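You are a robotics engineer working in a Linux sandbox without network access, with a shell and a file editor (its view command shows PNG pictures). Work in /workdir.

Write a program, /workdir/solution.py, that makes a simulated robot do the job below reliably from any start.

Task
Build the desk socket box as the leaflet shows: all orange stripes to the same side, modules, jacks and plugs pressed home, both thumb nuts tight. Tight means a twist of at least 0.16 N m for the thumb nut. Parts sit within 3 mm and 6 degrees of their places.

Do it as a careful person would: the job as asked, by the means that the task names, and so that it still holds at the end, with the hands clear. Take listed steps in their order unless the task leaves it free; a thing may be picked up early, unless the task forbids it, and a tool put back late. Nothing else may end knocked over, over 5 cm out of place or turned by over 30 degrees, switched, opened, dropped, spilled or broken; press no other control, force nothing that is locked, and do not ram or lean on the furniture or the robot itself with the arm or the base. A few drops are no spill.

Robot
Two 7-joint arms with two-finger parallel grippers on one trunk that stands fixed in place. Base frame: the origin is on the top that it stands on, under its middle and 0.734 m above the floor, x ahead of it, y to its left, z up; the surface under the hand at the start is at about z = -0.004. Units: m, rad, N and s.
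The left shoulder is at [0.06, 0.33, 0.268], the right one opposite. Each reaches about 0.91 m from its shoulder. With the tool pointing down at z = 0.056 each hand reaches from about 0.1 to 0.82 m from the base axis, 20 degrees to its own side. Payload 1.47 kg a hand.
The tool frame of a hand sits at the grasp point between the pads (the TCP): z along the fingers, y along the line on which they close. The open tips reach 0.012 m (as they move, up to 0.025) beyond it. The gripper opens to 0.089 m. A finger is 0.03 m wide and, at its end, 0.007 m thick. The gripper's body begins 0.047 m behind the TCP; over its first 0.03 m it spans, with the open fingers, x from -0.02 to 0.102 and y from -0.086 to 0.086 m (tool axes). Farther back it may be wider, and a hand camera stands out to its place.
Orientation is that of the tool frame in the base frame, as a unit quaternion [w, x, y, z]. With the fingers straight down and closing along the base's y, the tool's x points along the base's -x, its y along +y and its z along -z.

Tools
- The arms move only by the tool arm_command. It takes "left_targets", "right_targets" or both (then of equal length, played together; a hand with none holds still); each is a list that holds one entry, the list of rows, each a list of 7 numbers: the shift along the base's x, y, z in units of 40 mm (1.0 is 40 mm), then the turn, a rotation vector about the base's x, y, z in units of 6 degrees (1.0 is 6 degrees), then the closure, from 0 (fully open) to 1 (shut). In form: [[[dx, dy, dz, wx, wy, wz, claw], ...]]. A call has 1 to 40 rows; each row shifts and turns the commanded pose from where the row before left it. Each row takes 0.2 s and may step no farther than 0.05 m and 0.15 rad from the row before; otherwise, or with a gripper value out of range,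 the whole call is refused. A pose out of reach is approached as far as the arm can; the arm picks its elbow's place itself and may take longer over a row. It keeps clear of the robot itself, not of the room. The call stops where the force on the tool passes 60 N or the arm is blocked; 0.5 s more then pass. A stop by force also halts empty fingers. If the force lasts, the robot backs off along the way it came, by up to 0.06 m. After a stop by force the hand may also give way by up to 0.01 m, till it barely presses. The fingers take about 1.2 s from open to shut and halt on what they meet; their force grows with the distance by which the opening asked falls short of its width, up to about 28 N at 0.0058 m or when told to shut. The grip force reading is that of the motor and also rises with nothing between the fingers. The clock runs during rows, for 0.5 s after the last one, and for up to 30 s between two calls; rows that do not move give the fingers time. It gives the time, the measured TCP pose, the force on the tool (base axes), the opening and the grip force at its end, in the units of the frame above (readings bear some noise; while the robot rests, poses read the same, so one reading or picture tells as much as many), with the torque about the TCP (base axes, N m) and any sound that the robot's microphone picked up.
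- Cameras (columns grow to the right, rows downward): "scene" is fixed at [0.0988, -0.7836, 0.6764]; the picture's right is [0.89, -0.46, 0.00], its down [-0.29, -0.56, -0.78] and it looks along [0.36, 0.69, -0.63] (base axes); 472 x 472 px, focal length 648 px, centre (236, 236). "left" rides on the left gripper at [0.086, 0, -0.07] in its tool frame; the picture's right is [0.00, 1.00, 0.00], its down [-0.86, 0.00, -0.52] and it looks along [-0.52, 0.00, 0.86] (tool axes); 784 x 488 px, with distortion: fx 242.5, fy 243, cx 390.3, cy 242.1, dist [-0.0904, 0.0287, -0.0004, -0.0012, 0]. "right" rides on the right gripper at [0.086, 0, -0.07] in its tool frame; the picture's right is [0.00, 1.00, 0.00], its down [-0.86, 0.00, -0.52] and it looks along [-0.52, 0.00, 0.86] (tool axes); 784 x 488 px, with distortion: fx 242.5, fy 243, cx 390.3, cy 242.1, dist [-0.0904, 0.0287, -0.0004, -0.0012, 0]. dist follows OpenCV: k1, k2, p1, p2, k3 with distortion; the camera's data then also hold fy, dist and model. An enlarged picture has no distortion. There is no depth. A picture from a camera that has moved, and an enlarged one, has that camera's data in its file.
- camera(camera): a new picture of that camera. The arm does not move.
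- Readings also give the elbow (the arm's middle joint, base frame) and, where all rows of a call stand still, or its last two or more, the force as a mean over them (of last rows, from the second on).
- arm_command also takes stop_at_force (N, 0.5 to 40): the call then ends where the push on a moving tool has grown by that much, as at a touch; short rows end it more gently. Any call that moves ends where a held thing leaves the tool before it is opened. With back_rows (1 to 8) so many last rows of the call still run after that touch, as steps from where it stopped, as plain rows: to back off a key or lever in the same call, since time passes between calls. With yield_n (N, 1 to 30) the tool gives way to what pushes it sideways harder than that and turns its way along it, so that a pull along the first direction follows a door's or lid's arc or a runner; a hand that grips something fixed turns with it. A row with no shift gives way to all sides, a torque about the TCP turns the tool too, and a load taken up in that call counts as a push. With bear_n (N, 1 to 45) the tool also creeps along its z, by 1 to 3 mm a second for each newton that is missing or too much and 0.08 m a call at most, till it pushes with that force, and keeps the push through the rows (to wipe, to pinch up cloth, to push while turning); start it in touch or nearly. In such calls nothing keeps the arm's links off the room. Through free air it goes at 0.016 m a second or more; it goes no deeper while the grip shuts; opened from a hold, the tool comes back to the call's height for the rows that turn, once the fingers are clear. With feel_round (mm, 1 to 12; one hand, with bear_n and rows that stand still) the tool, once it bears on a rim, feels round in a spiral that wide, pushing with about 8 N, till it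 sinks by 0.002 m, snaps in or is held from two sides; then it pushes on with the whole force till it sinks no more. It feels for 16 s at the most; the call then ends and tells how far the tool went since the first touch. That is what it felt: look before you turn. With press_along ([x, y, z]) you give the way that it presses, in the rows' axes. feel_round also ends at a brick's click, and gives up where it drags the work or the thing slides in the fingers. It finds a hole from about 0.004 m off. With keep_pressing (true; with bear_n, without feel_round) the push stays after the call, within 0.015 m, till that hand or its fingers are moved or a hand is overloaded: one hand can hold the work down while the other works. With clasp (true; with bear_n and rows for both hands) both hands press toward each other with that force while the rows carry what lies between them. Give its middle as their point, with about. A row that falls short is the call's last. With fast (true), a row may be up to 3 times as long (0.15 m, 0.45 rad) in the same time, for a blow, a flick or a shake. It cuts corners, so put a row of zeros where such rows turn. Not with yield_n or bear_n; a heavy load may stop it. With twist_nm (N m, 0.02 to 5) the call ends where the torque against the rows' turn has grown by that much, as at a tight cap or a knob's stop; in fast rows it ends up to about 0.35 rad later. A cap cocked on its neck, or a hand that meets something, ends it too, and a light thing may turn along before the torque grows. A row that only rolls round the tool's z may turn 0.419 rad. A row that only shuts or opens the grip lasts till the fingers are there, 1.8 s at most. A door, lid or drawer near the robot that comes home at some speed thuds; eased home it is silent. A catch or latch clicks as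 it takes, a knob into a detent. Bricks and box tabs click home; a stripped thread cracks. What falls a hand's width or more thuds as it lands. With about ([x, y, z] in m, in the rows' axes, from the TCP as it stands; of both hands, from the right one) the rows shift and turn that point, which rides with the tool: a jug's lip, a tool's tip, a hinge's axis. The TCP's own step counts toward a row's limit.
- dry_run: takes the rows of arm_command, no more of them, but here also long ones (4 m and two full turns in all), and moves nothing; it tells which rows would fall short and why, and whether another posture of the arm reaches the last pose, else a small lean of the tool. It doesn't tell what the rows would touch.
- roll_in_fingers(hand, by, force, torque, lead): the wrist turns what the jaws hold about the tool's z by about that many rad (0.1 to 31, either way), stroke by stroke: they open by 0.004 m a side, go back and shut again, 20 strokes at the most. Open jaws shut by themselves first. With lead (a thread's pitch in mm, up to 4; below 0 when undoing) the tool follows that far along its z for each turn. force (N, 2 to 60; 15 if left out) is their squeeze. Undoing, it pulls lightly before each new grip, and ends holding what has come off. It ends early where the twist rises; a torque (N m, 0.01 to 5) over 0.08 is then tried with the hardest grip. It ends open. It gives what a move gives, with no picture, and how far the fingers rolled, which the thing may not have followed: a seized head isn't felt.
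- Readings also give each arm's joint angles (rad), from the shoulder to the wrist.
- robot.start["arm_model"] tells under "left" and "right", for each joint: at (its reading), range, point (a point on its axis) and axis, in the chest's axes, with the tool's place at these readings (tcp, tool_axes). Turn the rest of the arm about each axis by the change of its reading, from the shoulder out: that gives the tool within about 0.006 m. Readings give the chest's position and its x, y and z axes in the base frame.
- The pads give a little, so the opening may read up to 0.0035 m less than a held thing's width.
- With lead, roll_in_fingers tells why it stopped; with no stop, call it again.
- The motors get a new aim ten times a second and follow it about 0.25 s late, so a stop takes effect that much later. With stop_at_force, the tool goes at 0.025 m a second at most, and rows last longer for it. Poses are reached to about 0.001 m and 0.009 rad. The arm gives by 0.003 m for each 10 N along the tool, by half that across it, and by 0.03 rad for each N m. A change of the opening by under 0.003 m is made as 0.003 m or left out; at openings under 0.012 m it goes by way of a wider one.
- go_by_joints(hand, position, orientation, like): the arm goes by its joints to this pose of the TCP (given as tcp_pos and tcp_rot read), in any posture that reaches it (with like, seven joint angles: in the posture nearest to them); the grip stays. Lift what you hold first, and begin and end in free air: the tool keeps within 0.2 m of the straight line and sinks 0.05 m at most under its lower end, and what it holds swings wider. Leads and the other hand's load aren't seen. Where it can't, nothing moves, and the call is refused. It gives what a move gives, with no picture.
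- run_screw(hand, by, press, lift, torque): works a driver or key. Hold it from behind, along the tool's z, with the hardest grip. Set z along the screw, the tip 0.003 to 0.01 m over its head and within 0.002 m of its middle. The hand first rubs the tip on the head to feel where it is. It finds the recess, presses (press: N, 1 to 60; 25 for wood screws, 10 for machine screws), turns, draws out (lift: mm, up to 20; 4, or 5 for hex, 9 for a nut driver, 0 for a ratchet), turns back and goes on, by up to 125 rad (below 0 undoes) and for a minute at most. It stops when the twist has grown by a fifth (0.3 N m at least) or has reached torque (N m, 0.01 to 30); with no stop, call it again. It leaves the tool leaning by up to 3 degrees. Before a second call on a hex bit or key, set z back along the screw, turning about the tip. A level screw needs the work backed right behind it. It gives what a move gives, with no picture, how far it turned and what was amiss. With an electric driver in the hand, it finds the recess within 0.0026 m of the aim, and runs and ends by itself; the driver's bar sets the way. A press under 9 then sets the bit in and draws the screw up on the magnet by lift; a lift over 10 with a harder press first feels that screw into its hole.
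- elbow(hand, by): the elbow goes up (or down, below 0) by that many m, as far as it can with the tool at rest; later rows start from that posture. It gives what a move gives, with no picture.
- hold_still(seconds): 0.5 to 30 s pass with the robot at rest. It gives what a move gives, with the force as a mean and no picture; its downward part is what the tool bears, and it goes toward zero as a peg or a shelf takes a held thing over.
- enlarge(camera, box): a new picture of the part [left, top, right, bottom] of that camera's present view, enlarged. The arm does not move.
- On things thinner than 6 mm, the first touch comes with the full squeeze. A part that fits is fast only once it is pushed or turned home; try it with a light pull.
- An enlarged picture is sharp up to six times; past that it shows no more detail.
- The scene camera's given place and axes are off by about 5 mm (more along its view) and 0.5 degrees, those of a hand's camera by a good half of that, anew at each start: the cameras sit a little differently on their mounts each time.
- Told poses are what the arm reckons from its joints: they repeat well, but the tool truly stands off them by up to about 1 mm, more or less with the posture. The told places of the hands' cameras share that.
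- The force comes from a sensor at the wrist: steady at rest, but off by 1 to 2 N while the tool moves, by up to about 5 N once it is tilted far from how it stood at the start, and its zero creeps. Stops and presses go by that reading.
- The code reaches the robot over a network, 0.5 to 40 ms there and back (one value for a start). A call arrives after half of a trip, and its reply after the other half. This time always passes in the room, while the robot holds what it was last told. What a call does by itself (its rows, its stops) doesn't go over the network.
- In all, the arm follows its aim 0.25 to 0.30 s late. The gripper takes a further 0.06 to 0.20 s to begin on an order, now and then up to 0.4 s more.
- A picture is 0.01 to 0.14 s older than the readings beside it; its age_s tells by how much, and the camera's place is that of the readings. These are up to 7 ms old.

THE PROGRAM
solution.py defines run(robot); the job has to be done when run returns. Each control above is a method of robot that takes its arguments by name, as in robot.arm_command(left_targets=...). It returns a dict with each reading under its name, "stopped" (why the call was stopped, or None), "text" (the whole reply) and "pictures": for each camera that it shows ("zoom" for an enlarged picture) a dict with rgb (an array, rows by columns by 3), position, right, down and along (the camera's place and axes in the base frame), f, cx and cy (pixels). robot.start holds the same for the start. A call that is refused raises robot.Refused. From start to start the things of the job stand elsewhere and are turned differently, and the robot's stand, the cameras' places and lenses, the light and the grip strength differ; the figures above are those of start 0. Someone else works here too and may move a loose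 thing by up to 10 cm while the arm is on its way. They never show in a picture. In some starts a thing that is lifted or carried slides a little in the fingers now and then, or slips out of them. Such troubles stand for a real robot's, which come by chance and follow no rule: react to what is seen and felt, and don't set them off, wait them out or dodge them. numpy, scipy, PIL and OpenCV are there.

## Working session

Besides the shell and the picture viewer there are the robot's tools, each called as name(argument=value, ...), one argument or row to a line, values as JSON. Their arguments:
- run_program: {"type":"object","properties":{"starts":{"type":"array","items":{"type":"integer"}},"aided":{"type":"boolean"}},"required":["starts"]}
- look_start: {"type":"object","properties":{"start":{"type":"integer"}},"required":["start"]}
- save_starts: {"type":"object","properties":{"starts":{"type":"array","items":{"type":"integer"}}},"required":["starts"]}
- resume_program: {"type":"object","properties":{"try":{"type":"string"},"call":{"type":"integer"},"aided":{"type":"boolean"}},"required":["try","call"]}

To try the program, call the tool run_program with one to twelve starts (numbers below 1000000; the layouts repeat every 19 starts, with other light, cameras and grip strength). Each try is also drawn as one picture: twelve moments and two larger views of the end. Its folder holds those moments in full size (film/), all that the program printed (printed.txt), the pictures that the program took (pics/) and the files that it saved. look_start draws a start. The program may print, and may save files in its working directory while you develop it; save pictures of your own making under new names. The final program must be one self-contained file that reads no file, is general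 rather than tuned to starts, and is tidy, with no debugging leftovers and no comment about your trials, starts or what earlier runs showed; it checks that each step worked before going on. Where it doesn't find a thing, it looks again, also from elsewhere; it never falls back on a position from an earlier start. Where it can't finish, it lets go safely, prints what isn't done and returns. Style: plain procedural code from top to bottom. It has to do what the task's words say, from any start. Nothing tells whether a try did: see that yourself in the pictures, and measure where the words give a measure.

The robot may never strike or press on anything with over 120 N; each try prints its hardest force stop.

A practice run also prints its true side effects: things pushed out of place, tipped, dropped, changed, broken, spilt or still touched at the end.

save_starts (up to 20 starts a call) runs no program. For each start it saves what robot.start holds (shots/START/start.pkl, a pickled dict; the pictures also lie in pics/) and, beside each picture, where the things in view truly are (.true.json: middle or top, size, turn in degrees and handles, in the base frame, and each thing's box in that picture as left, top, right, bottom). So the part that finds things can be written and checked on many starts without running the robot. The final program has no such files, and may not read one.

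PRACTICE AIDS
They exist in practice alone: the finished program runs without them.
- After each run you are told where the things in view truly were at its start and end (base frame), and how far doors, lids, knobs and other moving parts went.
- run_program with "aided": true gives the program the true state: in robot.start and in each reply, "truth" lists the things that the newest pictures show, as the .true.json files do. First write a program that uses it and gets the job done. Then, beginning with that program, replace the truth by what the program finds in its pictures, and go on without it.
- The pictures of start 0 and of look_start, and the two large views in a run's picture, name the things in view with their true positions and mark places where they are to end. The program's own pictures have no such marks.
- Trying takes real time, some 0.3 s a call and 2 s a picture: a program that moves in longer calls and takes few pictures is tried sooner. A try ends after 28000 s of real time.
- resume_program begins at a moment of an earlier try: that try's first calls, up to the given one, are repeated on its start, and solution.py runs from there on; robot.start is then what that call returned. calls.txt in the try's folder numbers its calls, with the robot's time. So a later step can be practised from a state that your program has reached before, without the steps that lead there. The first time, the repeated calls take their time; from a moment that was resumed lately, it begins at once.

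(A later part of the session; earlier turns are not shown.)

```bash
cd /workdir && cat src/60_find.py dev/devlog.py; ls runs/014_start18 runs/014_start18/film runs/014_start18/z
```

```text
# ---------------------------------------------------------------- finding things in a picture

HUES = dict(red=(359, 16), orange=(22, 11), wood=(35, 13), yellow=(44, 14), brass=(42, 15), green=(115, 50), blue=(222, 24), purple=(272, 26))
WORK_AREA = np.array([(-0.04, -0.82), (0.76, 0.82)])
SURE = 0.5  # the least rating of a true sighting
RESTING = np.array([10 * MM, 10 * MM, 0.7 * MM, 0.7 * DEG, 0.7 * DEG, 20 * DEG])  # how free a pose on the desk is


def ramp(value, zero, one):
    return np.clip((value - zero) / (one - zero), 0, 1)


def screen_off(cell, view, *ignore):
    """Tells the view what may hide things in it."""
    arm = view["arm"]
    screens = [(view["tool"], box) for box in hand_screens(view["width"])]
    screens += [(t, box + np.array([[-1], [1]]) * 0.8 * margin * (margin > 0.02)) for t, box, margin in solids(cell, *ignore)]
    if arm.held and arm.held not in ignore:
        screens += [(view["tool"] @ arm.in_hand, box) for box in arm.held.shape["boxes"]]
    set_screens(view, screens)


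def open_desk(cell, view):
    """At a quarter of the picture's size: where it shows nothing that is known."""
    rows, columns = view["levels"][2].shape[:2]
    points = onto_level(view, 4.0 * np.stack(np.meshgrid(np.arange(columns), np.arange(rows)), -1).reshape(-1, 2), cell.desk)
    inside = ((points[:, :2] > WORK_AREA[0]) & (points[:, :2] < WORK_AREA[1])).all(1)
    return (inside & unscreened(view, points, 2 * MM)).reshape(rows, columns)


def judge_paints(cell, view, *ignore):
    """Adds to the view, for each paint, how much each pixel looks like it, and what but the ignored may hide things."""
    screen_off(cell, view)
    small = view["levels"][2]
    plain = open_desk(cell, view) & (small.min(2) > 0.8 * small.max(2))
    hue, tint, light = cv2.split(cv2.cvtColor(view["levels"][0] / 255, cv2.COLOR_RGB2HSV))
    light = light * 255 / np.median(small.max(2)[plain] if plain.sum() > 300 else small.max(2))
    like = {paint: np.exp(-(((hue - at + 180) % 360 - 180) / width) ** 2) * ramp(tint, 0.15, 0.33) for paint, (at, width) in HUES.items()}
    like["desk"] = like["steel"] = dull = ramp(tint, 0.36, 0.2)
    like["hole"] = ramp(light, 0.85, 0.55)
    like["black"] = like["hole"] * ramp(tint * light, 0.25, 0.15)
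    like["white"] = dull * ramp(light, 0.95, 1.35)
    like["grey"] = dull * ramp(light, 0.35, 0.6) * ramp(light, 1.7, 1.35)
    view["like"] = np.array([like[paint] for paint in PAINT], np.float32)
    screen_off(cell, view, *ignore)


def likeness(view, paints, pixels):
    column, row = (np.minimum(np.maximum(pixels[..., i] + 0.5, 0), view["size"][i] - 1).astype(int) for i in (0, 1))
    return view["like"][paints, row, column]


def facing(view, points, normals):
    """How much of each bit of surface the camera sees; faces in the light count most."""
    return np.maximum((unit(view["camera"][:3, 3] - points) * normals).sum(-1), 0) * (0.6 + 0.4 * normals[..., 2])


def in_sight(view, shape, t):
    """The share of a shape's near side that is in the picture and unhidden, and how well its paints agree there."""
    skin = shape["skin"]
    points = apply(t, skin["points"])
    weight = skin["areas"] * facing(view, points, skin["normals"] @ t[:3, :3].T)
    weight *= ~hidden(points, view["camera"][:3, 3], t, shape["boxes"], -0.4 * MM)
    seen = weight * visible_points(view, shape, t, points)
    if not seen.any():
        return 0.0, 0.0
    area = np.bincount(skin["paints"], seen)
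    agreed = np.bincount(skin["paints"], seen * likeness(view, skin["paints"], project(view, points)))
    return seen.sum() / weight.sum(), (agreed / np.sqrt(area + 1e-12)).sum() / np.sqrt(area).sum()


def rated_fit(view, shape, guess, span, sigma=RESTING):
    """A shape's fitted pose and its rating from 0 to 1, by edges and paints."""
    t, share = fit_pose(view, shape, guess, span, sigma)
    sight, agreement = in_sight(view, shape, t)
    return share * agreement * min(1, sight / 0.7), t


def long_guesses(view, paint, z, reach, side):
    """Poses of a long thing whose edge at y = side, from -reach to reach, borders a patch of this paint; with that patch."""
    mask = cv2.morphologyEx((view["like"][list(PAINT).index(paint)] > 0.5).astype(np.uint8), cv2.MORPH_CLOSE, np.ones((5, 5)))
    for contour in cv2.findContours(mask, cv2.RETR_EXTERNAL, cv2.CHAIN_APPROX_SIMPLE)[0]:
        ring = onto_level(view, cv2.approxPolyDP(contour, 3, True)[:, 0].astype(float), z)
        for a, b in zip(ring, np.roll(ring, -1, 0)):
            if 0.08 < np.linalg.norm(b - a) < 2.2 * reach:
                along = unit(b - a)
                axes = np.column_stack([along, np.cross(Z, along), Z])
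                for end, s in ((a, -1), (b, 1)):
                    if unscreened(view, end + s * 0.015 * along[None])[0]:
                        yield pose(axes, end - axes @ (s * reach, side, 0)), contour


def covered(view, shape, t, contour):
    """The share of a patch of the picture that a shape would cover."""
    patch = cv2.drawContours(np.zeros(view["size"][::-1], np.uint8), [contour], 0, 1, -1)
    pixels = np.argwhere(patch)[::1 + int(patch.sum()) // 500, ::-1].astype(float)
    return hidden(onto_level(view, pixels, t[2, 3] - 0.01), view["camera"][:3, 3], t, shape["boxes"], 3 * MM).mean()


def find_long(cell, view, thing):
    """Looks for the housing, the stand or the leaflet."""
    paint, height, reach, side, lean = dict(housing=("orange", DECK * MM, 0.145, -0.029, 0), stand=("wood", 0.027, 0.095, -0.025, 0),
                                            leaflet=("white", 0.002, 0.212, 0, LEAFLET_LEAN))[thing.name]
    screen_off(cell, view, thing)
    lift = 1 * MM if cell.housing.pose is not None else 12 * MM
    span, sigma = (10 * MM, 10 * MM, lift, 0, 0, 2.5 * DEG), (0.02, 0.02, lift, 0.003, 0.003, 0.1)
    best = 0.0, None
    for guess, contour in long_guesses(view, paint, cell.desk + height, reach, side):
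        guess = shifted(guess, -Z * height) @ pose(turn(-X * lean))
        if in_sight(view, thing.shape, guess)[1] > 0.4 and (not lean or guess[0, 1] > 0.5 and guess[0, 3] > 0.3):
            t, share = fit_pose(view, thing.shape, guess, span, sigma)
            sight, agreement = in_sight(view, thing.shape, t)
            rating = share * agreement * min(1, sight / (0.15 if lean else 0.4)) * covered(view, thing.shape, t, contour)
            best = max(best, (rating, t), key=lambda found: found[0])
    log("  long", thing.name, best[0])  # dev
    if best[0] > max(0.4, thing.rating):
        thing.rating, thing.pose = best


def spots_of(cell, view, free, paint):
    """Places on the desk where the unexplained part of the picture shows a blob of this paint."""
    like = cv2.resize(view["like"][list(PAINT).index(paint)], free.shape[::-1], interpolation=cv2.INTER_AREA) * free
    middle = onto_level(view, view["size"][None] / 2, cell.desk)
    scale = view["f"] / 4 / apply(inverse(view["camera"]), middle)[0, 2]
    if paint in ("black", "white"):
        like -= cv2.morphologyEx(like, cv2.MORPH_OPEN, np.ones((2 * int(scale * 0.04) + 1,) * 2))
    blurred = cv2.GaussianBlur(like, (0, 0), scale * dict(black=7, white=7, orange=2).get(paint, 4) * MM)
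    size = 2 * int(scale * 0.012) + 3
    rows, columns = np.nonzero((blurred == cv2.dilate(blurred, np.ones((size, size)))) & (blurred > 0.4))
    order = np.argsort(-blurred[rows, columns])[:12]
    return 4.0 * np.column_stack([columns, rows])[order]


def rough_poses(cell, view, shape, rests, pixel):
    """The few resting poses near a pixel in which a shape's paints fit the picture best."""
    skin, found = shape["sketch"], []
    spins = np.array([pose(turn(Z * yaw)) for yaw in np.arange(0, 360, 15) * DEG])
    span = 0.55 * (shape["hi"] - shape["lo"]).max()
    steps = grid((-span, -span, 0), (span, span, 0), span / 5.5)
    for rest in rests:
        height = apply(rest, shape["middle"])[2]
        spot = onto_level(view, pixel[None], cell.desk + height)[0]
        poses = spins @ rest
        poses[:, :3, 3] = spot - poses[:, :3, :3] @ shape["middle"]
        points = spread_over(poses, skin["points"])
        weight = skin["areas"] * facing(view, points, np.einsum("nij,bj->nbi", poses[:, :3, :3], skin["normals"]))
        used = weight.any(0)
        moves = project(view, spot + steps) - project(view, spot)
        like = likeness(view, skin["paints"][used], project(view, points[:, used])[:, None] + moves[None, :, None])
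        scores = np.einsum("nsb,nb->ns", like - 0.5, weight[:, used])
        best, step = scores.max(1), scores.argmax(1)
        peaks = (best >= np.roll(best, 1)) & (best > np.roll(best, -1)) | (best == best.max())
        found += [(best[n], shifted(poses[n], steps[step[n]])) for n in np.nonzero(peaks & (best > 0.15 * weight.sum(1)))[0]]
    found.sort(key=lambda guess: -guess[0])
    return [t for score, t in found if score > 0.8 * found[0][0]][:4]


def centre_of(thing):
    return apply(thing.pose, thing.shape["middle"])


def best_turned(view, names, t, span):
    """The best rated of these kinds of part, at pose t or a quarter turn or more from it: rating, name and pose."""
    found = []
    for name, quarters in itertools.product(names, range(4)):
        guess = nudged(t, np.array([0, 0, 0, 0, 0, quarters * np.pi / 2]), apply(t, SHAPES[name]["middle"]))
        rating, fitted = rated_fit(view, SHAPES[name], guess, span)
        found.append((rating, name, fitted))
    return max(found, key=lambda guess: guess[0])


def identify(cell, view, pixel, paint):
    """What lies on the desk at a pixel of this paint: rating, name and pose."""
    best, taken = (0.0, None, None), solids(cell) + obstacles(cell)[-2:] * (cell.leaflet.pose is not None)
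    names = [name for name, kind in KINDS.items() if paint in kind.paints]
    for usual in (True, False):
        for name in names:
            shape = SHAPES[name]
            rests = [t for t in shape["rests"] if (abs(t[2, :3] @ KINDS[name].lies) > 0.9 and t[2, 2] > -0.9) == usual]
            for guess in rough_poses(cell, view, shape, rests, pixel):
                if load_gaps(np.eye(4)[None], shape, guess, taken)[0] > -8 * MM:
                    rating, t = rated_fit(view, shape, guess, (5 * MM, 5 * MM, 0, 0, 0, 10 * DEG))
                    rating *= (1 if usual else 0.85) * (load_gaps(np.eye(4)[None], shape, t, taken)[0] > -5 * MM)
                    best = max(best, (rating, name, t), key=lambda guess: guess[0])
        if best[0] > SURE + 0.1:
            break
    if best[0] > SURE - 0.15:
        best = max(best, best_turned(view, best[1:2], best[2], (3 * MM, 3 * MM, 0, 0, 0, 4 * DEG)), key=lambda guess: guess[0])
    return best


def lose(part):
    part.last_seen, part.pose, part.rating = centre_of(part), None, 0.0


def find_parts(cell, view):
    """Checks the loose parts that should be in the view, puts a name to whatever else lies there, and gives those seen."""
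    loose, seen = [part for part in cell.parts if not part.seated and part is not view["arm"].held], []
    doubtful = []
    for part in loose:
        guesses = [part.pose] if part.pose is not None else []
        if part.name == "stick light" and not guesses and cell.stand.pose is not None:
            guesses = [cell.stand.pose @ pose(place=(x, 0, 0.015)) for x in (-0.07, 0.07)]
        for guess in guesses:
            screen_off(cell, view, part)
            if in_sight(view, part.shape, guess)[0] > 0.7:
                rating, t = rated_fit(view, part.shape, guess, (5 * MM, 5 * MM, 0, 0, 0, 8 * DEG))
                log("  check", part.name, rating)  # dev
                if rating > SURE:
                    part.pose, part.rating = t, rating
                    seen.append(part)
                elif len(guesses) == 1:
                    doubtful += [(part, guess)] * bool(rating > 0.6 * SURE)
                    lose(part)
    for paint in ("blue", "white", "red", "green", "purple", "yellow", "orange", "black"):
        screen_off(cell, view)
        for pixel in spots_of(cell, view, open_desk(cell, view), paint):
            screen_off(cell, view)
            waiting = [part for part in loose if paint in KINDS[part.name].paints and part not in seen]
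            if waiting and unscreened(view, onto_level(view, pixel[None], cell.desk + 3 * MM))[0]:
                rating, name, t = identify(cell, view, pixel, paint)
                log("  blob", paint, pixel, name, rating)  # dev
                part = min((part for part in waiting if part.name == name), key=lambda part: part.rating, default=None)
                if part and rating > np.clip(part.rating, SURE, 0.7):
                    part.pose, part.rating = t, rating
                    seen.append(part)
    for part, guess in doubtful:
        if part.pose is None and load_gaps(np.eye(4)[None], part.shape, guess, solids(cell, cell.stand))[0] > -5 * MM:
            part.pose = guess
    return seen


def take_in(cell, view):
    """Learns what it can from a picture of the desk, and gives the loose parts that it shows."""
    judge_paints(cell, view)
    for thing in (cell.housing, cell.leaflet, cell.stand):
        if thing.rating < 0.6:
            find_long(cell, view, thing)
            if thing is cell.housing and thing.pose is not None:
                cell.desk = thing.pose[2, 3]
    return find_parts(cell, view) if cell.housing.rating == 1 else []


def search(cell, wanted, looks):
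    """Looks over the desk, where they most likely are, till the wanted things are found."""
    spots = grid((0.04, -0.75, 0), (0.72, 0.75, 0), 0.03) + Z * (cell.desk + 0.015)
    usual = np.exp(-(((spots[:, :2] - (0.34, -0.05)) / (0.3, 0.55)) ** 2).sum(1))
    apart = np.linalg.norm(spots[:, None] - spots, axis=2)
    unseen = np.ones(len(spots))
    for _ in range(looks):
        missing = [thing for thing in wanted if thing.pose is None]
        if not missing:
            return
        chance = usual + sum(20 * np.exp(-((spots - thing.last_seen) ** 2).sum(1) / 0.1 ** 2) for thing in missing if thing.last_seen is not None)
        chance *= room_at(spots, obstacles(cell, *cell.parts)) > 0.01
        best = np.argmax(np.exp(-(apart / 0.15) ** 4) @ (chance * unseen))
        unseen[apart[best] < 0.15] *= 0.5
        log("search", [thing.name for thing in missing], spots[best])  # dev
        try:
            arm = go_and_look(cell, spots[best], 0.36)
        except Setback:
            continue
        view = view_of(cell, arm, spots[apart[best] < 0.2])
        take_in(cell, view)
        screen_off(cell, view, *cell.parts)
        for step in corners((-0.02, -0.02, 0), (0.02, 0.02, 0))[::2]:
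            unseen[unscreened(view, spots + step)] *= 0.55


def seated_parts(cell):
    return [part for part in cell.parts if part.seated]


def move_housing(cell, t):
    cell.housing.pose = level(t)
    for part in seated_parts(cell):
        part.pose = cell.housing.pose @ part.seat


def assembly(cell):
    """The shape of the housing with all that sits in it."""
    shapes = [(cell.housing.shape, np.eye(4))] + [(part.shape, part.seat) for part in seated_parts(cell)]
    tables = [dict(shape["edges"], **{end: apply(t, shape["edges"][end]) for end in ("a", "b")},
                   **{side: shape["edges"][side] @ t[:3, :3].T for side in ("n1", "n2")}) for shape, t in shapes]
    boxes = np.vstack([np.sort(apply(t, shape["boxes"]), 1) for shape, t in shapes])
    return dict(cell.housing.shape, boxes=boxes, spacing=5 * MM, edges={key: np.concatenate([table[key] for table in tables]) for key in tables[0]})


def measure_housing(cell):
    """Fixes the housing's pose, and with it the desk's height, once two pictures of all of it agree."""
    housing, before = cell.housing, None
    span, sigma = (8 * MM, 8 * MM, 3 * MM, 0, 0, 2 * DEG), (0.02, 0.02, 0.01, 0.003, 0.003, 0.1)
    for _ in range(4):
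        arm = go_and_look(cell, apply(housing.pose, Z * 0.04), 0.3)
        view = view_of(cell, arm, apply(housing.pose, hull_points(housing.shape) * (1.3, 1, 1)))
        screen_off(cell, view, housing, *seated_parts(cell))
        shape = assembly(cell)
        t, share = max((fit_pose(view, shape, housing.pose @ pose(place=X * 0.012 * i), span, sigma) for i in range(-10, 11)), key=lambda fit: fit[1])
        log("housing", t[:3, 3] / MM, turn_between(np.eye(4), t) / DEG, share)  # dev
        if share > 0.6 and before is not None and off_by(t, before) < 4 * MM:
            move_housing(cell, line(t, before, 3)[1])
            cell.desk, housing.rating = housing.pose[2, 3], 1.0
            return take_in(cell, view)
        if share > 0.5:
            before = t
            move_housing(cell, t)
    lose(housing)
    raise Setback("the housing isn't where it seemed to be")


import os, pickle, time, traceback
np.set_printoptions(suppress=True, precision=3, linewidth=200)
DEV = dict(n=0, t=0.0, views=[], truth={}, out=None)
def log(*a):
    if DEV["out"] is None: DEV["out"] = open("log.txt", "a", buffering=1)
    if len(a) == 1 and isinstance(a[0], dict):
        r = a[0]; DEV["t"] = r["time"]; DEV["reply"] = r; DEV["n"] += 1
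        for t in r.get("truth") or []: DEV["truth"][(t["name"], tuple(t["centre"]))] = t
        skip = ("time", "left_", "right_", "chest", "left joints", "right joints", "truth", "arm_model")
        extra = [l for l in r["text"].split("\n") if l.strip() and not l.startswith(skip)]
        if extra and DEV["n"] > 1: print("%6.1f   >>" % DEV["t"], " | ".join(extra)[:500], file=DEV["out"])
        return
    print("%6.1f" % DEV["t"], *[round(float(v), 4) if isinstance(v, (float, np.floating)) else v for v in a], file=DEV["out"])
def keep(cell, arm, picture, view):
    n = len(DEV["views"]); view["n"] = n
    DEV["views"].append(n)
    meta = dict(hand=arm.hand, t=DEV["t"], width=arm.width, q=arm.q, tool=view["tool"], camera=view["camera"], told=arm.told_camera, desk=cell.desk,
                picture={k: v for k, v in picture.items() if k != "rgb"}, things=[(t.name, t.pose) for t in cell.things])
    os.makedirs("z", exist_ok=True); cv2.imwrite("z/%03d.jpg" % (n + 1), np.asarray(picture["rgb"])[..., ::-1], [cv2.IMWRITE_JPEG_QUALITY, 96, cv2.IMWRITE_JPEG_SAMPLING_FACTOR, cv2.IMWRITE_JPEG_SAMPLING_FACTOR_444])
    with open("views.pkl", "ab") as f: pickle.dump(meta, f)
    log("  picture", n + 1, arm.hand)
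class Counted:
    """Counts the calls, so that a saved state names the call to resume from."""
    def __init__(s, robot): s.robot = robot; s.start = robot.start; s.Refused = robot.Refused
    def __getattr__(s, name):
        def call(**k):
            DEV["calls"] = DEV.get("calls", 0) + 1
            return getattr(s.robot, name)(**k)
        return call
def plain(v, cell):
    if isinstance(v, Record): return ("thing", cell.things.index(v))
    return v
def save_state(cell, tag):
    d = dict(desk=cell.desk, things=[{k: plain(v, cell) for k, v in vars(t).items() if k not in ("shape", "kind")} for t in cell.things],
             arms=[{k: plain(v, cell) for k, v in vars(a).items()} for a in cell.arms], calls=DEV.get("calls", 0), t=DEV["t"], dice=cell.dice,
             extra={k: v for k, v in vars(cell).items() if k not in ("robot", "arms", "things", "parts", "housing", "leaflet", "stand", "dice", "desk")})
    for a in d["arms"]: a["lens"] = dict(a["lens"], rgb=np.zeros(np.shape(a["lens"]["rgb"])[:2] + (0,)))
    os.makedirs("state", exist_ok=True); pickle.dump(d, open("state/%04d.pkl" % d["calls"], "wb")); log("STATE", tag, "call", d["calls"])
def load_state(robot, path):
    d = pickle.load(open(path, "rb")); st = pickle.load(open("/workdir/shots/0/start.pkl", "rb"))
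    cell = new_cell(Record(start=st, Refused=robot.Refused)); cell.robot = Counted(robot); cell.desk = d["desk"]; cell.dice = d["dice"]; vars(cell).update(d["extra"])
    for o, v in zip(cell.things + cell.arms, d["things"] + d["arms"]):
        vars(o).update({k: cell.things[x[1]] if isinstance(x, tuple) and x[:1] == ("thing",) else x for k, x in v.items() if k not in ("margin", "seat")})
    DEV["calls"] = d["calls"]; DEV["t"] = d["t"]
    return cell
runs/014_start18:
calls.txt
film
film.png
log.txt
pics
printed.txt
solution.py
state
views.pkl
z

runs/014_start18/film:
00_0s.png
01_12s.png
02_18s.png
03_34s.png
04_44s.png
05_56s.png
06_62s.png
07_74s.png
08_90s.png
09_102s.png
10_107s.png
11_114s.png

runs/014_start18/z:
001.jpg
002.jpg
003.jpg
004.jpg
005.jpg
006.jpg
007.jpg
008.jpg
009.jpg
010.jpg
011.jpg
012.jpg
013.jpg
014.jpg
015.jpg
016.jpg
017.jpg
018.jpg
019.jpg
```

```bash
cd /workdir && cat src/20_build.py src/30_fit.py
```

```text
# ---------------------------------------------------------------- shapes, in millimetres

PAINT = dict(desk=(110, 110, 110), steel=(150, 150, 150), grey=(85, 85, 88), white=(190, 190, 185), black=(38, 38, 38),
             hole=(10, 10, 10), orange=(190, 95, 35), red=(160, 48, 48), blue=(42, 70, 135), yellow=(185, 150, 35),
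             green=(50, 120, 55), purple=(88, 50, 135), brass=(180, 135, 40), wood=(185, 140, 80))


def contrast(inside, outside):
    """The change of colour to expect across an edge; zeros where it may go either way."""
    a, b = np.array(PAINT[inside], float), np.array(PAINT[outside], float)
    tint = (a - a.mean()) / (a.mean() + 30) - (b - b.mean()) / (b.mean() + 30)
    if np.linalg.norm(tint) > 0.25:
        return unit(tint) * 1.3
    return np.sign(a.mean() - b.mean()) * np.full(3, 0.45) * (abs(np.log(a.mean() / b.mean())) > 0.8)


def edge(a, b, n1, n2, change, bevel=0.0, printed=False, weight=1.0):
    return dict(a=np.multiply(a, MM), b=np.multiply(b, MM), n1=unit(np.array(n1, float)), n2=unit(np.array(n2, float)),
                contrast=change, bevel=bevel * MM, printed=printed, weight=weight)


def block(x, y, z, paint, bevel=0.0, behind="desk", weight=1.0):
    """A box from its three spans; a single number stands for a span either way from zero."""
    lo, hi = np.array([(-s, s) if np.isscalar(s) else s for s in (x, y, z)], float).T
    edges, axes = [], np.eye(3)
    for i, s, t in itertools.product(range(3), (-1, 1), (-1, 1)):
        j, k = (i + 1) % 3, (i + 2) % 3
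        if hi[i] - lo[i] > 2 * bevel + 1.5:
            at = (lo + hi) / 2 + (s * axes[j] + t * axes[k]) * (hi - lo) / 2
            half = axes[i] * ((hi[i] - lo[i]) / 2 - bevel - 0.3)
            edges.append(edge(at - half, at + half, s * axes[j], t * axes[k], contrast(paint, behind), bevel, False, weight))
    return dict(boxes=[np.array([lo, hi]) * MM], paints=[paint], edges=edges)


def outline(middle, half, z, sides):
    """Ends and outward direction of each side of a rectangle or regular polygon."""
    angles = (np.arange(sides + 1) + 0.5) * 2 * np.pi / sides
    ring = np.column_stack([np.cos(angles), np.sin(angles)]) * (np.sqrt(2) if sides == 4 else 1) * half + middle
    ring = np.column_stack([ring, np.full(sides + 1, z)])
    return [(a, b, unit(np.cross(b - a, Z))) for a, b in zip(ring, ring[1:])]


def marking(middle, half, z, paint, ground, sides=4, weight=1.0):
    edges = [edge(a, b, Z, out, contrast(paint, ground), 0, True, weight) for a, b, out in outline(middle, half, z, sides)]
    return dict(edges=edges, patches=[(middle, np.broadcast_to(half, 2), z, paint)])


def opening(middle, half, z, chamfer, paint, ground, sides=4, weight=1.0):
    """A hole in a top face, with the outer and the inner edge of its chamfer."""
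    edges = [edge(a, b, Z, out, np.zeros(3), 0, True, 0.5 * weight) for a, b, out in outline(middle, np.add(half, chamfer), z, sides)]
    edges += [edge(a, b, Z - 1.3 * out, out, contrast(paint, ground), 0, True, weight) for a, b, out in outline(middle, half, z - chamfer, sides)]
    return dict(edges=edges, patches=[(middle, np.broadcast_to(half, 2), z, paint)])


def disc(radius, z, paint, sides=12):
    edges = [edge(a, b, face, out, contrast(paint, "desk"))
             for height, face in zip(z, (-Z, Z)) for a, b, out in outline((0, 0), radius, height, sides)]
    ring = outline((0, 0), radius, z[0], sides)
    edges += [edge(b, b + Z * (z[1] - z[0]), n1, n2, contrast(paint, "desk"), weight=0.5)
              for (_, b, n1), (_, _, n2) in zip(ring, ring[1:] + ring[:1])]
    boxes = [np.array([[-a, -b, z[0]], [a, b, z[1]]]) * MM for a, b in radius * np.array([[0.87, 0.5], [0.5, 0.87]])]
    return dict(boxes=boxes, paints=[paint] * 2, edges=edges)


def grid(lo, hi, step):
    """Points evenly spread through a box, about a step apart."""
    counts = np.maximum(1, np.round(np.subtract(hi, lo) / step)).astype(int)
    return np.array(list(itertools.product(*[a + (b - a) * (np.arange(n) + 0.5) / n for a, b, n in zip(lo, hi, counts)])))


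def skin_of(boxes, paints, patches, step):
    """Points on a shape's surface, with their normals, paints and weights; printed patches count extra."""
    skin = []
    for box, paint in zip(boxes, paints):
        for axis, end in itertools.product(range(3), (0, 1)):
            face, normal = box.copy(), np.eye(3)[axis] * (2 * end - 1)
            face[:, axis] = box[end, axis]
            points = grid(*face, step)
            area = np.prod(np.delete(box[1] - box[0], axis)) / len(points)
            for p in points:
                covered = ((p + 1e-4 * normal > boxes[:, 0]) & (p + 1e-4 * normal < boxes[:, 1])).all(1).any()
                printed = any((np.abs(p / MM - (*middle, z)) < (*(half + 1), 0.1)).all() for middle, half, z, _ in patches)
                if not covered and not printed:
                    skin.append((p, normal, list(PAINT).index(paint), area))
    for middle, half, z, paint in patches:
        points = grid((*(middle - 0.8 * half), z), (*(middle + 0.8 * half), z), step / MM) * MM
        skin += [(p, Z, list(PAINT).index(paint), 3 * np.prod(2 * half * MM) / len(points)) for p in points]
    return dict(zip(("points", "normals", "paints", "areas"), map(np.array, zip(*skin))))


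def bulk_of(boxes):
    return np.average(boxes.mean(1), 0, np.prod(boxes[:, 1] - boxes[:, 0], 1))


def rests_of(boxes):
    """The poses in which a solid of these boxes lies steadily on a level top at height zero."""
    faces = np.unique(ConvexHull(np.vstack([corners(*box) for box in boxes])).equations.round(6), axis=0)
    centre, rests = bulk_of(boxes), []
    for normal, offset in zip(faces[:, :3], faces[:, 3]):
        sideways = unit(np.cross(normal, X if abs(normal[0]) < 0.8 else Y))
        axes = np.array([np.cross(sideways, -normal), sideways, -normal])
        feet = centre - (normal @ centre + offset) * normal + 1.2 * MM * np.vstack([axes[:2], -axes[:2]])
        if (feet @ faces[:, :3].T + faces[:, 3]).max() < 1e-5 and -offset - normal @ centre < 0.03:
            rests.append(pose(axes, (0, 0, -offset)))
    return sorted(rests, key=lambda t: -t[2, 2])


def edge_table(edges):
    return {key: np.array([e[key] for e in edges]) for key in edges[0]}


def shape_of(spacing, *pieces):
    boxes, paints, patches, edges = ([v for piece in pieces for v in piece.get(key, [])] for key in ("boxes", "paints", "patches", "edges"))
    boxes = np.array(boxes)
    lo, hi = boxes[:, 0].min(0), boxes[:, 1].max(0)
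    return dict(edges=edge_table(edges), boxes=boxes, spacing=spacing * MM, lo=lo, hi=hi, middle=bulk_of(boxes),
                skin=skin_of(boxes, paints, patches, 2 * spacing * MM), sketch=skin_of(boxes, paints, patches, 3.5 * spacing * MM), rests=rests_of(boxes))
# ---------------------------------------------------------------- fitting a shape to a picture

def camera_pose(picture):
    return pose(nearest_turn(np.transpose([picture["right"], picture["down"], picture["along"]])), picture["position"])


def make_view(picture, camera):
    """An enlarged picture, balanced so that the grey desk top is neutral, with its camera."""
    rgb = np.asarray(picture["rgb"], np.float32)
    few = rgb[::6, ::6].reshape(-1, 3)
    tint = np.log((few + 4) / (few.mean(1, keepdims=True) + 4))
    plain = (np.abs(tint).max(1) < 0.2) & (few.mean(1) > 35) & (few.max(1) < 250)
    if plain.mean() > 0.1:
        rgb = rgb * np.exp(-np.median(tint[plain], 0)).astype(np.float32)
    levels = [cv2.GaussianBlur(rgb, (0, 0), 0.7)]
    for _ in range(3):
        levels.append(cv2.pyrDown(levels[-1]))
    return dict(levels=levels, camera=camera, f=float(picture["f"]), size=np.array(rgb.shape[1::-1]),
                centre=np.array([picture["cx"], picture["cy"]]) - 0.5, screens=[], frames=np.zeros((0, 2, 2)))


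def project(view, points):
    c = apply(inverse(view["camera"]), points)
    return c[..., :2] / np.maximum(c[..., 2:], 0.01) * view["f"] + view["centre"]


def onto_level(view, pixels, z):
    """Where the rays of these pixels meet the level plane at height z."""
    rays = np.concatenate([(pixels - view["centre"]) / view["f"], np.ones_like(pixels[..., :1])], -1)
    rays = rays @ view["camera"][:3, :3].T
    eye = view["camera"][:3, 3]
    return eye + rays * (z - eye[2]) / np.minimum(rays[..., 2:], -0.05)


def colours_at(view, pixels, level=0):
    at = (pixels / 2 ** level).astype(np.float32).reshape(len(pixels), -1, 2)
    found = cv2.remap(view["levels"][level], at, None, cv2.INTER_LINEAR, borderMode=cv2.BORDER_REPLICATE)
    return found.reshape(pixels.shape[:-1] + (3,))


def hidden(points, eye, t, boxes, grow):
    """Which points are hidden from the eye by the boxes of a shape at pose t."""
    back = inverse(t)
    start, towards = apply(back, points), apply(back, eye) - apply(back, points)
    length = np.linalg.norm(towards, axis=1, keepdims=True)
    rate = length / np.where(np.abs(towards) < 1e-9, 1e-9, towards)
    a = (boxes[None, :, 0] - grow - start[:, None]) * rate[:, None]
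    b = (boxes[None, :, 1] + grow - start[:, None]) * rate[:, None]
    enter, leave = np.minimum(a, b).max(2), np.maximum(a, b).min(2)
    return ((leave > np.maximum(enter, 2.5 * MM if grow < 0 else 0)) & (enter < length)).any(1)


def set_screens(view, screens):
    """Tells the view which boxes, each with its pose, may hide things, and notes where they are in the picture."""
    ends = np.array([apply(t, corners(box[0] - 3 * MM, box[1] + 3 * MM)) for t, box in screens])
    ahead = apply(inverse(view["camera"]), ends)[..., 2] > 0.01
    pixels = project(view, ends)
    view.update(screens=screens, frames=np.stack([pixels.min(1), pixels.max(1)], 1))
    view["frames"][~ahead.all(1)] = (0, 0), view["size"]
    view["frames"][~ahead.any(1)] = -np.inf


def unscreened(view, points, grow=0.5 * MM):
    """Which points lie in the picture with nothing known before them."""
    pixels, frames = project(view, points), view["frames"]
    good = ((pixels > 3) & (pixels < view["size"] - 4)).all(1)
    for i in np.nonzero(((frames[:, 0] < pixels.max(0)) & (frames[:, 1] > pixels.min(0))).all(1))[0]:
        near = good & ((pixels > frames[i, 0]) & (pixels < frames[i, 1])).all(1)
        if near.any():
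            good[near] = ~hidden(points[near], view["camera"][:3, 3], view["screens"][i][0], view["screens"][i][1][None], grow)
    return good


def visible_points(view, shape, t, points):
    return unscreened(view, points) & ~hidden(points, view["camera"][:3, 3], t, shape["boxes"], -0.4 * MM)


def edge_samples(view, shape, t, about, spacing):
    """Points on the visible edges, with their outward normals and their rates of motion along these."""
    e, eye, r = shape["edges"], view["camera"][:3, 3], t[:3, :3]
    count = np.maximum(1, np.round(np.linalg.norm(e["b"] - e["a"], axis=1) / spacing)).astype(int)
    k = np.repeat(np.arange(len(count)), count)
    s = (np.arange(len(k)) - np.repeat(np.cumsum(count) - count, count) + 0.5) / count[k]
    points = apply(t, e["a"][k] + (e["b"] - e["a"])[k] * s[:, None])
    along, n1, n2 = unit(e["b"] - e["a"])[k] @ r.T, e["n1"][k] @ r.T, e["n2"][k] @ r.T
    ray = unit(eye - points)
    f1, f2, printed = (n1 * ray).sum(1), (n2 * ray).sum(1), e["printed"][k]
    crease = (np.minimum(f1, f2) > 0) & ~printed
    side = unit(np.cross(ray, along))
    side *= np.where((side * np.where(printed[:, None], n2, n1 + n2)).sum(1) < 0, -1, 1)[:, None]
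    bevel = e["bevel"][k, None]
    points = points + bevel * (np.where(crease[:, None], unit(n1 + n2), side) - n1 - n2)
    good = np.where(printed, f1 > 0.15, np.where(crease, np.minimum(f1, f2) > 0.2, np.maximum(f1, f2) > 0.05))
    good &= (np.abs((ray * along).sum(1)) < 0.97) & visible_points(view, shape, t, points)
    points, along, side, crease, k, s = (v[good] for v in (points, along, side, crease, k, s))
    pixels = project(view, points)
    tangent = unit(project(view, points + 1e-4 * along) - pixels)
    normal = tangent[:, ::-1] * [-1, 1]
    rate = ((project(view, points + 1e-4 * side) - pixels) * normal).sum(1, keepdims=True) / 1e-4
    pull = side * np.abs(rate)
    return dict(pixels=pixels, tangent=tangent, normal=normal * np.sign(rate), scale=np.abs(rate[:, 0]),
                rates=np.hstack([pull, np.cross(points - about, pull)]), points=points, edge=k, at=s,
                contrast=e["contrast"][k] * ~crease[:, None], weight=e["weight"][k] * np.where(crease, 0.5, 1))


def edge_strength(view, samples, reach, step, spacing):
    """How much the picture looks like each edge, at steps along its normal; from 0 to 1."""
    level = int(np.clip(np.floor(np.log2(max(step, 1)) + 0.3), 0, 3))
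    offsets = np.arange(-reach - 1, reach + 2) * step
    width = np.minimum(samples["scale"] * spacing * 0.3, 6 * step)[:, None, None]
    line = samples["pixels"][:, None] + offsets[None, :, None] * samples["normal"][:, None]
    rgb = sum(colours_at(view, line + j * width * samples["tangent"][:, None], level) for j in (-1, 0, 1)) / 3
    light = cv2.blur(rgb.mean(2), (7, 1))[:, 1:-1, None] + 15
    slope = (rgb[:, :-2] - rgb[:, 2:]) / light
    signed, size = np.maximum((slope * samples["contrast"][:, None]).sum(2), 0), 0.7 * np.linalg.norm(slope, axis=2)
    strength = np.where(samples["contrast"].any(1)[:, None], np.sqrt(signed * np.maximum(signed, np.minimum(size, 4 * signed))), size)
    return strength / (strength + 0.15)


def search_pose(view, shape, t, about, span, spacing, tries):
    """The best of many poses within span (three shifts, three turns) of t, and its score."""
    samples = edge_samples(view, shape, t, about, spacing)
    if len(samples["pixels"]) < 6:
        return t, 0.0
    steps = SPREAD[:tries] * span
    moves = steps @ samples["rates"].T
    step = max(1.0, np.percentile(np.abs(moves[:50]), 80) / 5)
    reach = int(np.abs(moves).max() / step) + 2
    strength = edge_strength(view, samples, reach, step, spacing).astype(np.float32)
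    strength = cv2.GaussianBlur(strength, (5, 1), 0.8) - 0.5 * cv2.blur(strength, (13, 1))
    found = strength[np.arange(len(strength)), np.rint(moves / step).astype(int) + reach]
    scores = found @ samples["weight"] / samples["weight"].sum() - 0.01 * (SPREAD[:tries] ** 2).mean(1)
    best = int(np.argmax(scores))
    return nudged(t, steps[best], about), float(scores[best])


def edge_offsets(view, samples, gate, spacing):
    """How far, in pixels, the nearest fitting edge of the picture lies from each sample, and its strength."""
    gate = max(2.0, gate * np.median(samples["scale"]))
    reach = int(gate) + 2
    strength = edge_strength(view, samples, reach, 1.0, spacing)
    offsets = np.arange(1 - reach, reach)
    before, middle, after = strength[:, :-2], strength[:, 1:-1], strength[:, 2:]
    peaks = middle * ((middle >= before) & (middle > after)) * np.exp(-(offsets / gate) ** 2)
    i, j = np.arange(len(peaks)), peaks.argmax(1)
    a, b, c = (v[i, j] / (1.001 - v[i, j]) for v in (before, middle, after))
    return offsets[j] + np.clip(0.5 * (a - c) / np.minimum(a - 2 * b + c, -1e-6), -0.5, 0.5), middle[i, j] * (peaks[i, j] > 0)


def polish_pose(views, shapes, t, about, sigma, prior, spacing, gates):
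    """Least squares on the edges in all views, held to the prior pose by sigma; also the share of edges met."""
    share = 0.0
    for gate in gates:
        rates, offsets, weights, total = [], [], [], 0.0
        for view, shape in zip(views, shapes):
            samples = edge_samples(view, shape, t, apply(t, about), spacing)
            if len(samples["pixels"]) < 4:
                continue
            offset, strength = edge_offsets(view, samples, gate, spacing)
            noise = np.maximum(0.4 * gate * samples["scale"], 0.8)
            rates.append(samples["rates"] / noise[:, None])
            offsets.append(offset / noise)
            weights.append(samples["weight"] * np.clip((strength - 0.08) / 0.3, 0, 1))
            total += samples["weight"].sum()
        if not rates:
            return t, 0.0
        rates, offsets, weights = np.vstack(rates), np.concatenate(offsets), np.concatenate(weights)
        away = np.concatenate([apply(t, about) - apply(prior, about), turn_between(prior, t)])
        step = np.zeros(6)
        for _ in range(4):
            w = weights / (1 + (offsets - rates @ step) ** 2) ** 1.5
            step = np.linalg.solve(rates.T * w @ rates + np.diag(sigma ** -2.0), rates.T * w @ offsets - away / sigma ** 2)
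        share = float(weights @ (np.abs(offsets - rates @ step) < 1.6) / total)
        t = nudged(t, step, apply(t, about))
    return t, share


def fit_pose(view, shape, guess, span, sigma=None):
    """The pose of a shape within about span of the guess, and the share of its edges that were found."""
    span = np.asarray(span, float)
    sigma = np.maximum(span if sigma is None else np.asarray(sigma, float), 1e-5)
    t, about, spacing = guess, shape["middle"], shape["spacing"]
    pixel = np.linalg.norm(apply(t, about) - view["camera"][:3, 3]) / view["f"]
    while True:
        t, _ = search_pose(view, shape, t, apply(t, about), span, 1.5 * spacing, 2500)
        if span[:3].max() < max(1.6 * MM, 4 * pixel):
            break
        span = span * 0.4
    return polish_pose([view], [shape], t, about, sigma, guess, spacing, (0.7 * MM, 0.5 * MM, 0.35 * MM))


SPREAD = np.vstack([np.zeros(6), 2 * qmc.Halton(6, seed=0).random(4000) - 1])
```

View /workdir/runs/014_start18/z/019.jpg

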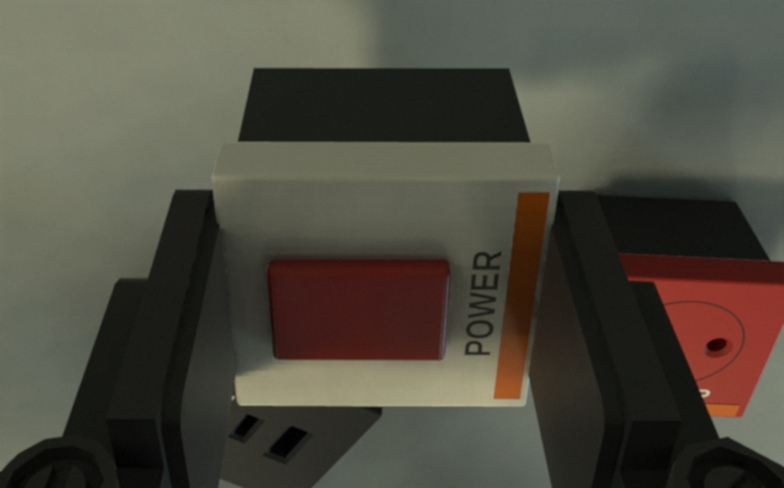

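```bash
cd /workdir && tail -14 runs/014_start18/calls.txt | cut -c1-260; cat runs/014_start18/printed.txt | tail -20 | cut -c1-250
```

```text
52 92.7 s go_by_joints
53 92.7 s enlarge
54 96.5 s arm_command
55 99.4 s go_by_joints
56 101.8 s go_by_joints
57 103.7 s arm_command
58 103.7 s enlarge
59 104.9 s enlarge
60 107.4 s arm_command
61 109.0 s arm_command
62 110.5 s arm_command
63 110.5 s enlarge
64 112.1 s arm_command
65 114.0 s go_by_joints
cpu 27
```

View /workdir/runs/014_start18/film/11_114s.png

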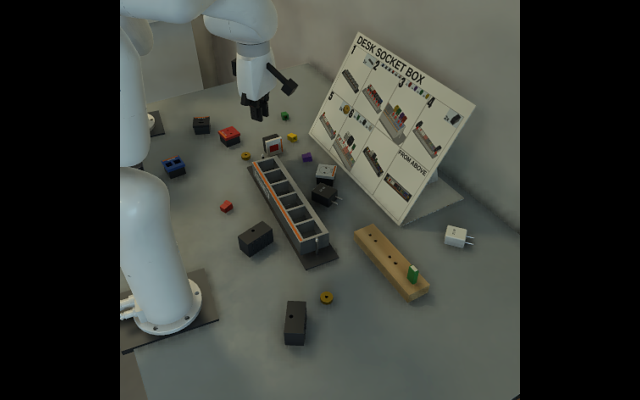

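```bash
cd /workdir && for d in runs/013_*; do echo $d $(grep -c . $d/log.txt) $(grep STATE $d/log.txt) $(grep FOUND $d/log.txt | grep -o ', 0.0)' | wc -l); done; cat src/40_arm.py; cat dev/build.py dev/ed.py
```

```text
runs/013_start1 150 56.6 STATE survey call 37 0
runs/013_start13 161 55.0 STATE survey call 35 0
runs/013_start15 304 152.1 STATE survey call 100 0
runs/013_start16 312 119.6 STATE survey call 67 2
runs/013_start17 251 101.1 STATE survey call 69 2
runs/013_start18 120 55.5 STATE survey call 37 0
runs/013_start2 344 141.2 STATE survey call 93 0
runs/013_start4 337 145.4 STATE survey call 81 1
runs/013_start6 354 133.1 STATE survey call 68 2
runs/013_start7 370 137.4 STATE survey call 79 1
# ---------------------------------------------------------------- the arms

WIDEST = 0.0888
SOLVED = [0, 1, 3, 4, 5, 6]  # the third joint is left as it is; at zero it keeps the elbow up


def new_arm(start, hand):
    model = start["arm_model"][hand]
    chest = pose(np.transpose(start["chest axes"]), start["chest position"])
    axis, point = unit(np.array(model["axis"]) @ chest[:3, :3].T), apply(chest, np.array(model["point"]))
    twist = np.zeros((7, 4, 4))
    twist[:, :3, :3] = np.cross(np.eye(3), axis[:, None])
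    twist[:, :3, 3] = np.cross(point, axis)
    bones = [(2, point[1], point[3], 0.085), (3, point[3], point[4], 0.075), (5, point[5], point[6], 0.055)]
    balls = [(link, a + (b - a) * s, radius) for link, a, b, radius in bones for s in np.linspace(0, 1, 6)]
    return Record(hand=hand, side=np.sign(point[0, 1]), at=np.array(model["at"]), range=np.array(model["range"]),
                  axis=axis, point=point, twist=twist, shoulder=point[1], balls=[np.array(v) for v in zip(*balls)],
                  model_tool=chest @ pose(nearest_turn(np.transpose(model["tool_axes"])), model["tcp"]),
                  opening=WIDEST, held=None, camera=None, mount=np.eye(4))


def joint_frames(arm, q):
    """How each link has moved from the model's posture, for a batch of joint angles."""
    angle = (q - arm.at)[..., None, None]
    frames = np.eye(4) + np.sin(angle) * arm.twist + (1 - np.cos(angle)) * (arm.twist @ arm.twist)
    for i in range(1, 7):
        frames[:, i] = frames[:, i - 1] @ frames[:, i]
    return frames


def tools_at(arm, q):
    return joint_frames(arm, q)[:, -1] @ arm.model_tool


def joints_for(arm, targets, seed=None):
    """Joint angles for a batch of tool poses, and how far each stays from a limit; below zero is out of reach."""
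    q = np.tile([0, 0.2, 0, 2.2, 0, 0.74, 0], (len(targets), 1))
    if seed is None:
        wrist = targets[:, :3, 3] - 0.25 * targets[:, :3, 2] - arm.shoulder
        q[:, 0] = np.arctan2(wrist[:, 1], wrist[:, 0]) * np.sign(arm.axis[0, 2])
        rest = tools_at(arm, q)[:, :3, :3].transpose(0, 2, 1) @ targets[:, :3, :3]
        roll = np.arctan2(rest[:, 1, 0] - rest[:, 0, 1], rest[:, 0, 0] + rest[:, 1, 1])
        q[:, 6] = roll * np.sign(arm.axis[6] @ arm.model_tool[:3, 2])
    else:
        q[:] = seed
    live, miss, agility = np.arange(len(q)), np.ones(len(q)), np.zeros(len(q))
    for left in range(15, -1, -1):
        frames = joint_frames(arm, q[live])
        tool = frames[:, -1] @ arm.model_tool
        axes = (frames[..., :3, :3] @ arm.axis[..., None])[..., 0]
        points = (frames[..., :3, :3] @ arm.point[..., None])[..., 0] + frames[..., :3, 3]
        rates = np.concatenate([np.cross(axes, tool[:, None, :3, 3] - points), 0.3 * axes], 2)[:, SOLVED]
        twist = 0.5 * np.cross(tool[:, :3, :3], targets[live, :3, :3], axis=1).sum(2)
        error = np.hstack([targets[live, :3, 3] - tool[:, :3, 3], 0.3 * twist])
        size = np.linalg.norm(error, axis=1)
        normal = rates @ rates.transpose(0, 2, 1)
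        q[np.ix_(live, SOLVED)] += np.linalg.solve(normal + (1e-4 + 0.1 * size)[:, None, None] * np.eye(6), rates @ error[..., None])[..., 0]
        done = (size < 0.2 * MM) | (size > 0.97 * miss[live]) & (left < 11) | (left == 0)
        miss[live], agility[live[done]] = size, np.sqrt(np.maximum(np.linalg.eigvalsh(normal[done])[:, 0], 0))
        live = live[~done]
        if not len(live):
            break
    if seed is None:
        q[:, 6] = wrap(q[:, 6])
    slack = np.minimum(q - arm.range[:, 0], arm.range[:, 1] - q).min(1)
    return q, np.where(miss < 1 * MM, np.minimum(slack, 12 * agility), -1.0)
"""build.py [experiment.py] -> dev build with logging; build.py final -> tidy solution.py"""
import glob, sys
final = sys.argv[1:] == ["final"]
parts = [open(f).read().rstrip("\n") for f in sorted(glob.glob("/workdir/src/*.py"))]
if final:
    parts = ["\n".join(l for l in p.split("\n") if not l.endswith("# dev")) for p in parts]
else:
    parts.insert(1, open("/workdir/dev/devlog.py").read())
    parts += [open(f).read() for f in sys.argv[1:]]
open("/workdir/solution.py", "w").write("\n\n\n".join(parts) + "\n")
def sub(f,a,b,n=1):
    f=f if '/' in f else [x for x in __import__('glob').glob('/workdir/src/%s*.py'%f)][0]
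    s=open(f).read(); assert s.count(a)>=1,(f,a); open(f,'w').write(s.replace(a,b) if n==0 else s.replace(a,b,n))
def redef(f,name,text):
    """replace top-level function `name` by text"""
    import re
    f=f if '/' in f else [x for x in __import__('glob').glob('/workdir/src/%s*.py'%f)][0]
    s=open(f).read(); m=re.search(r'^def %s\(.*?(?=^\S|\Z)'%name,s,re.S|re.M); assert m,(f,name)
    open(f,'w').write(s[:m.start()]+(text.strip('\n')+'\n\n\n' if text.strip() else '')+s[m.end():])
```

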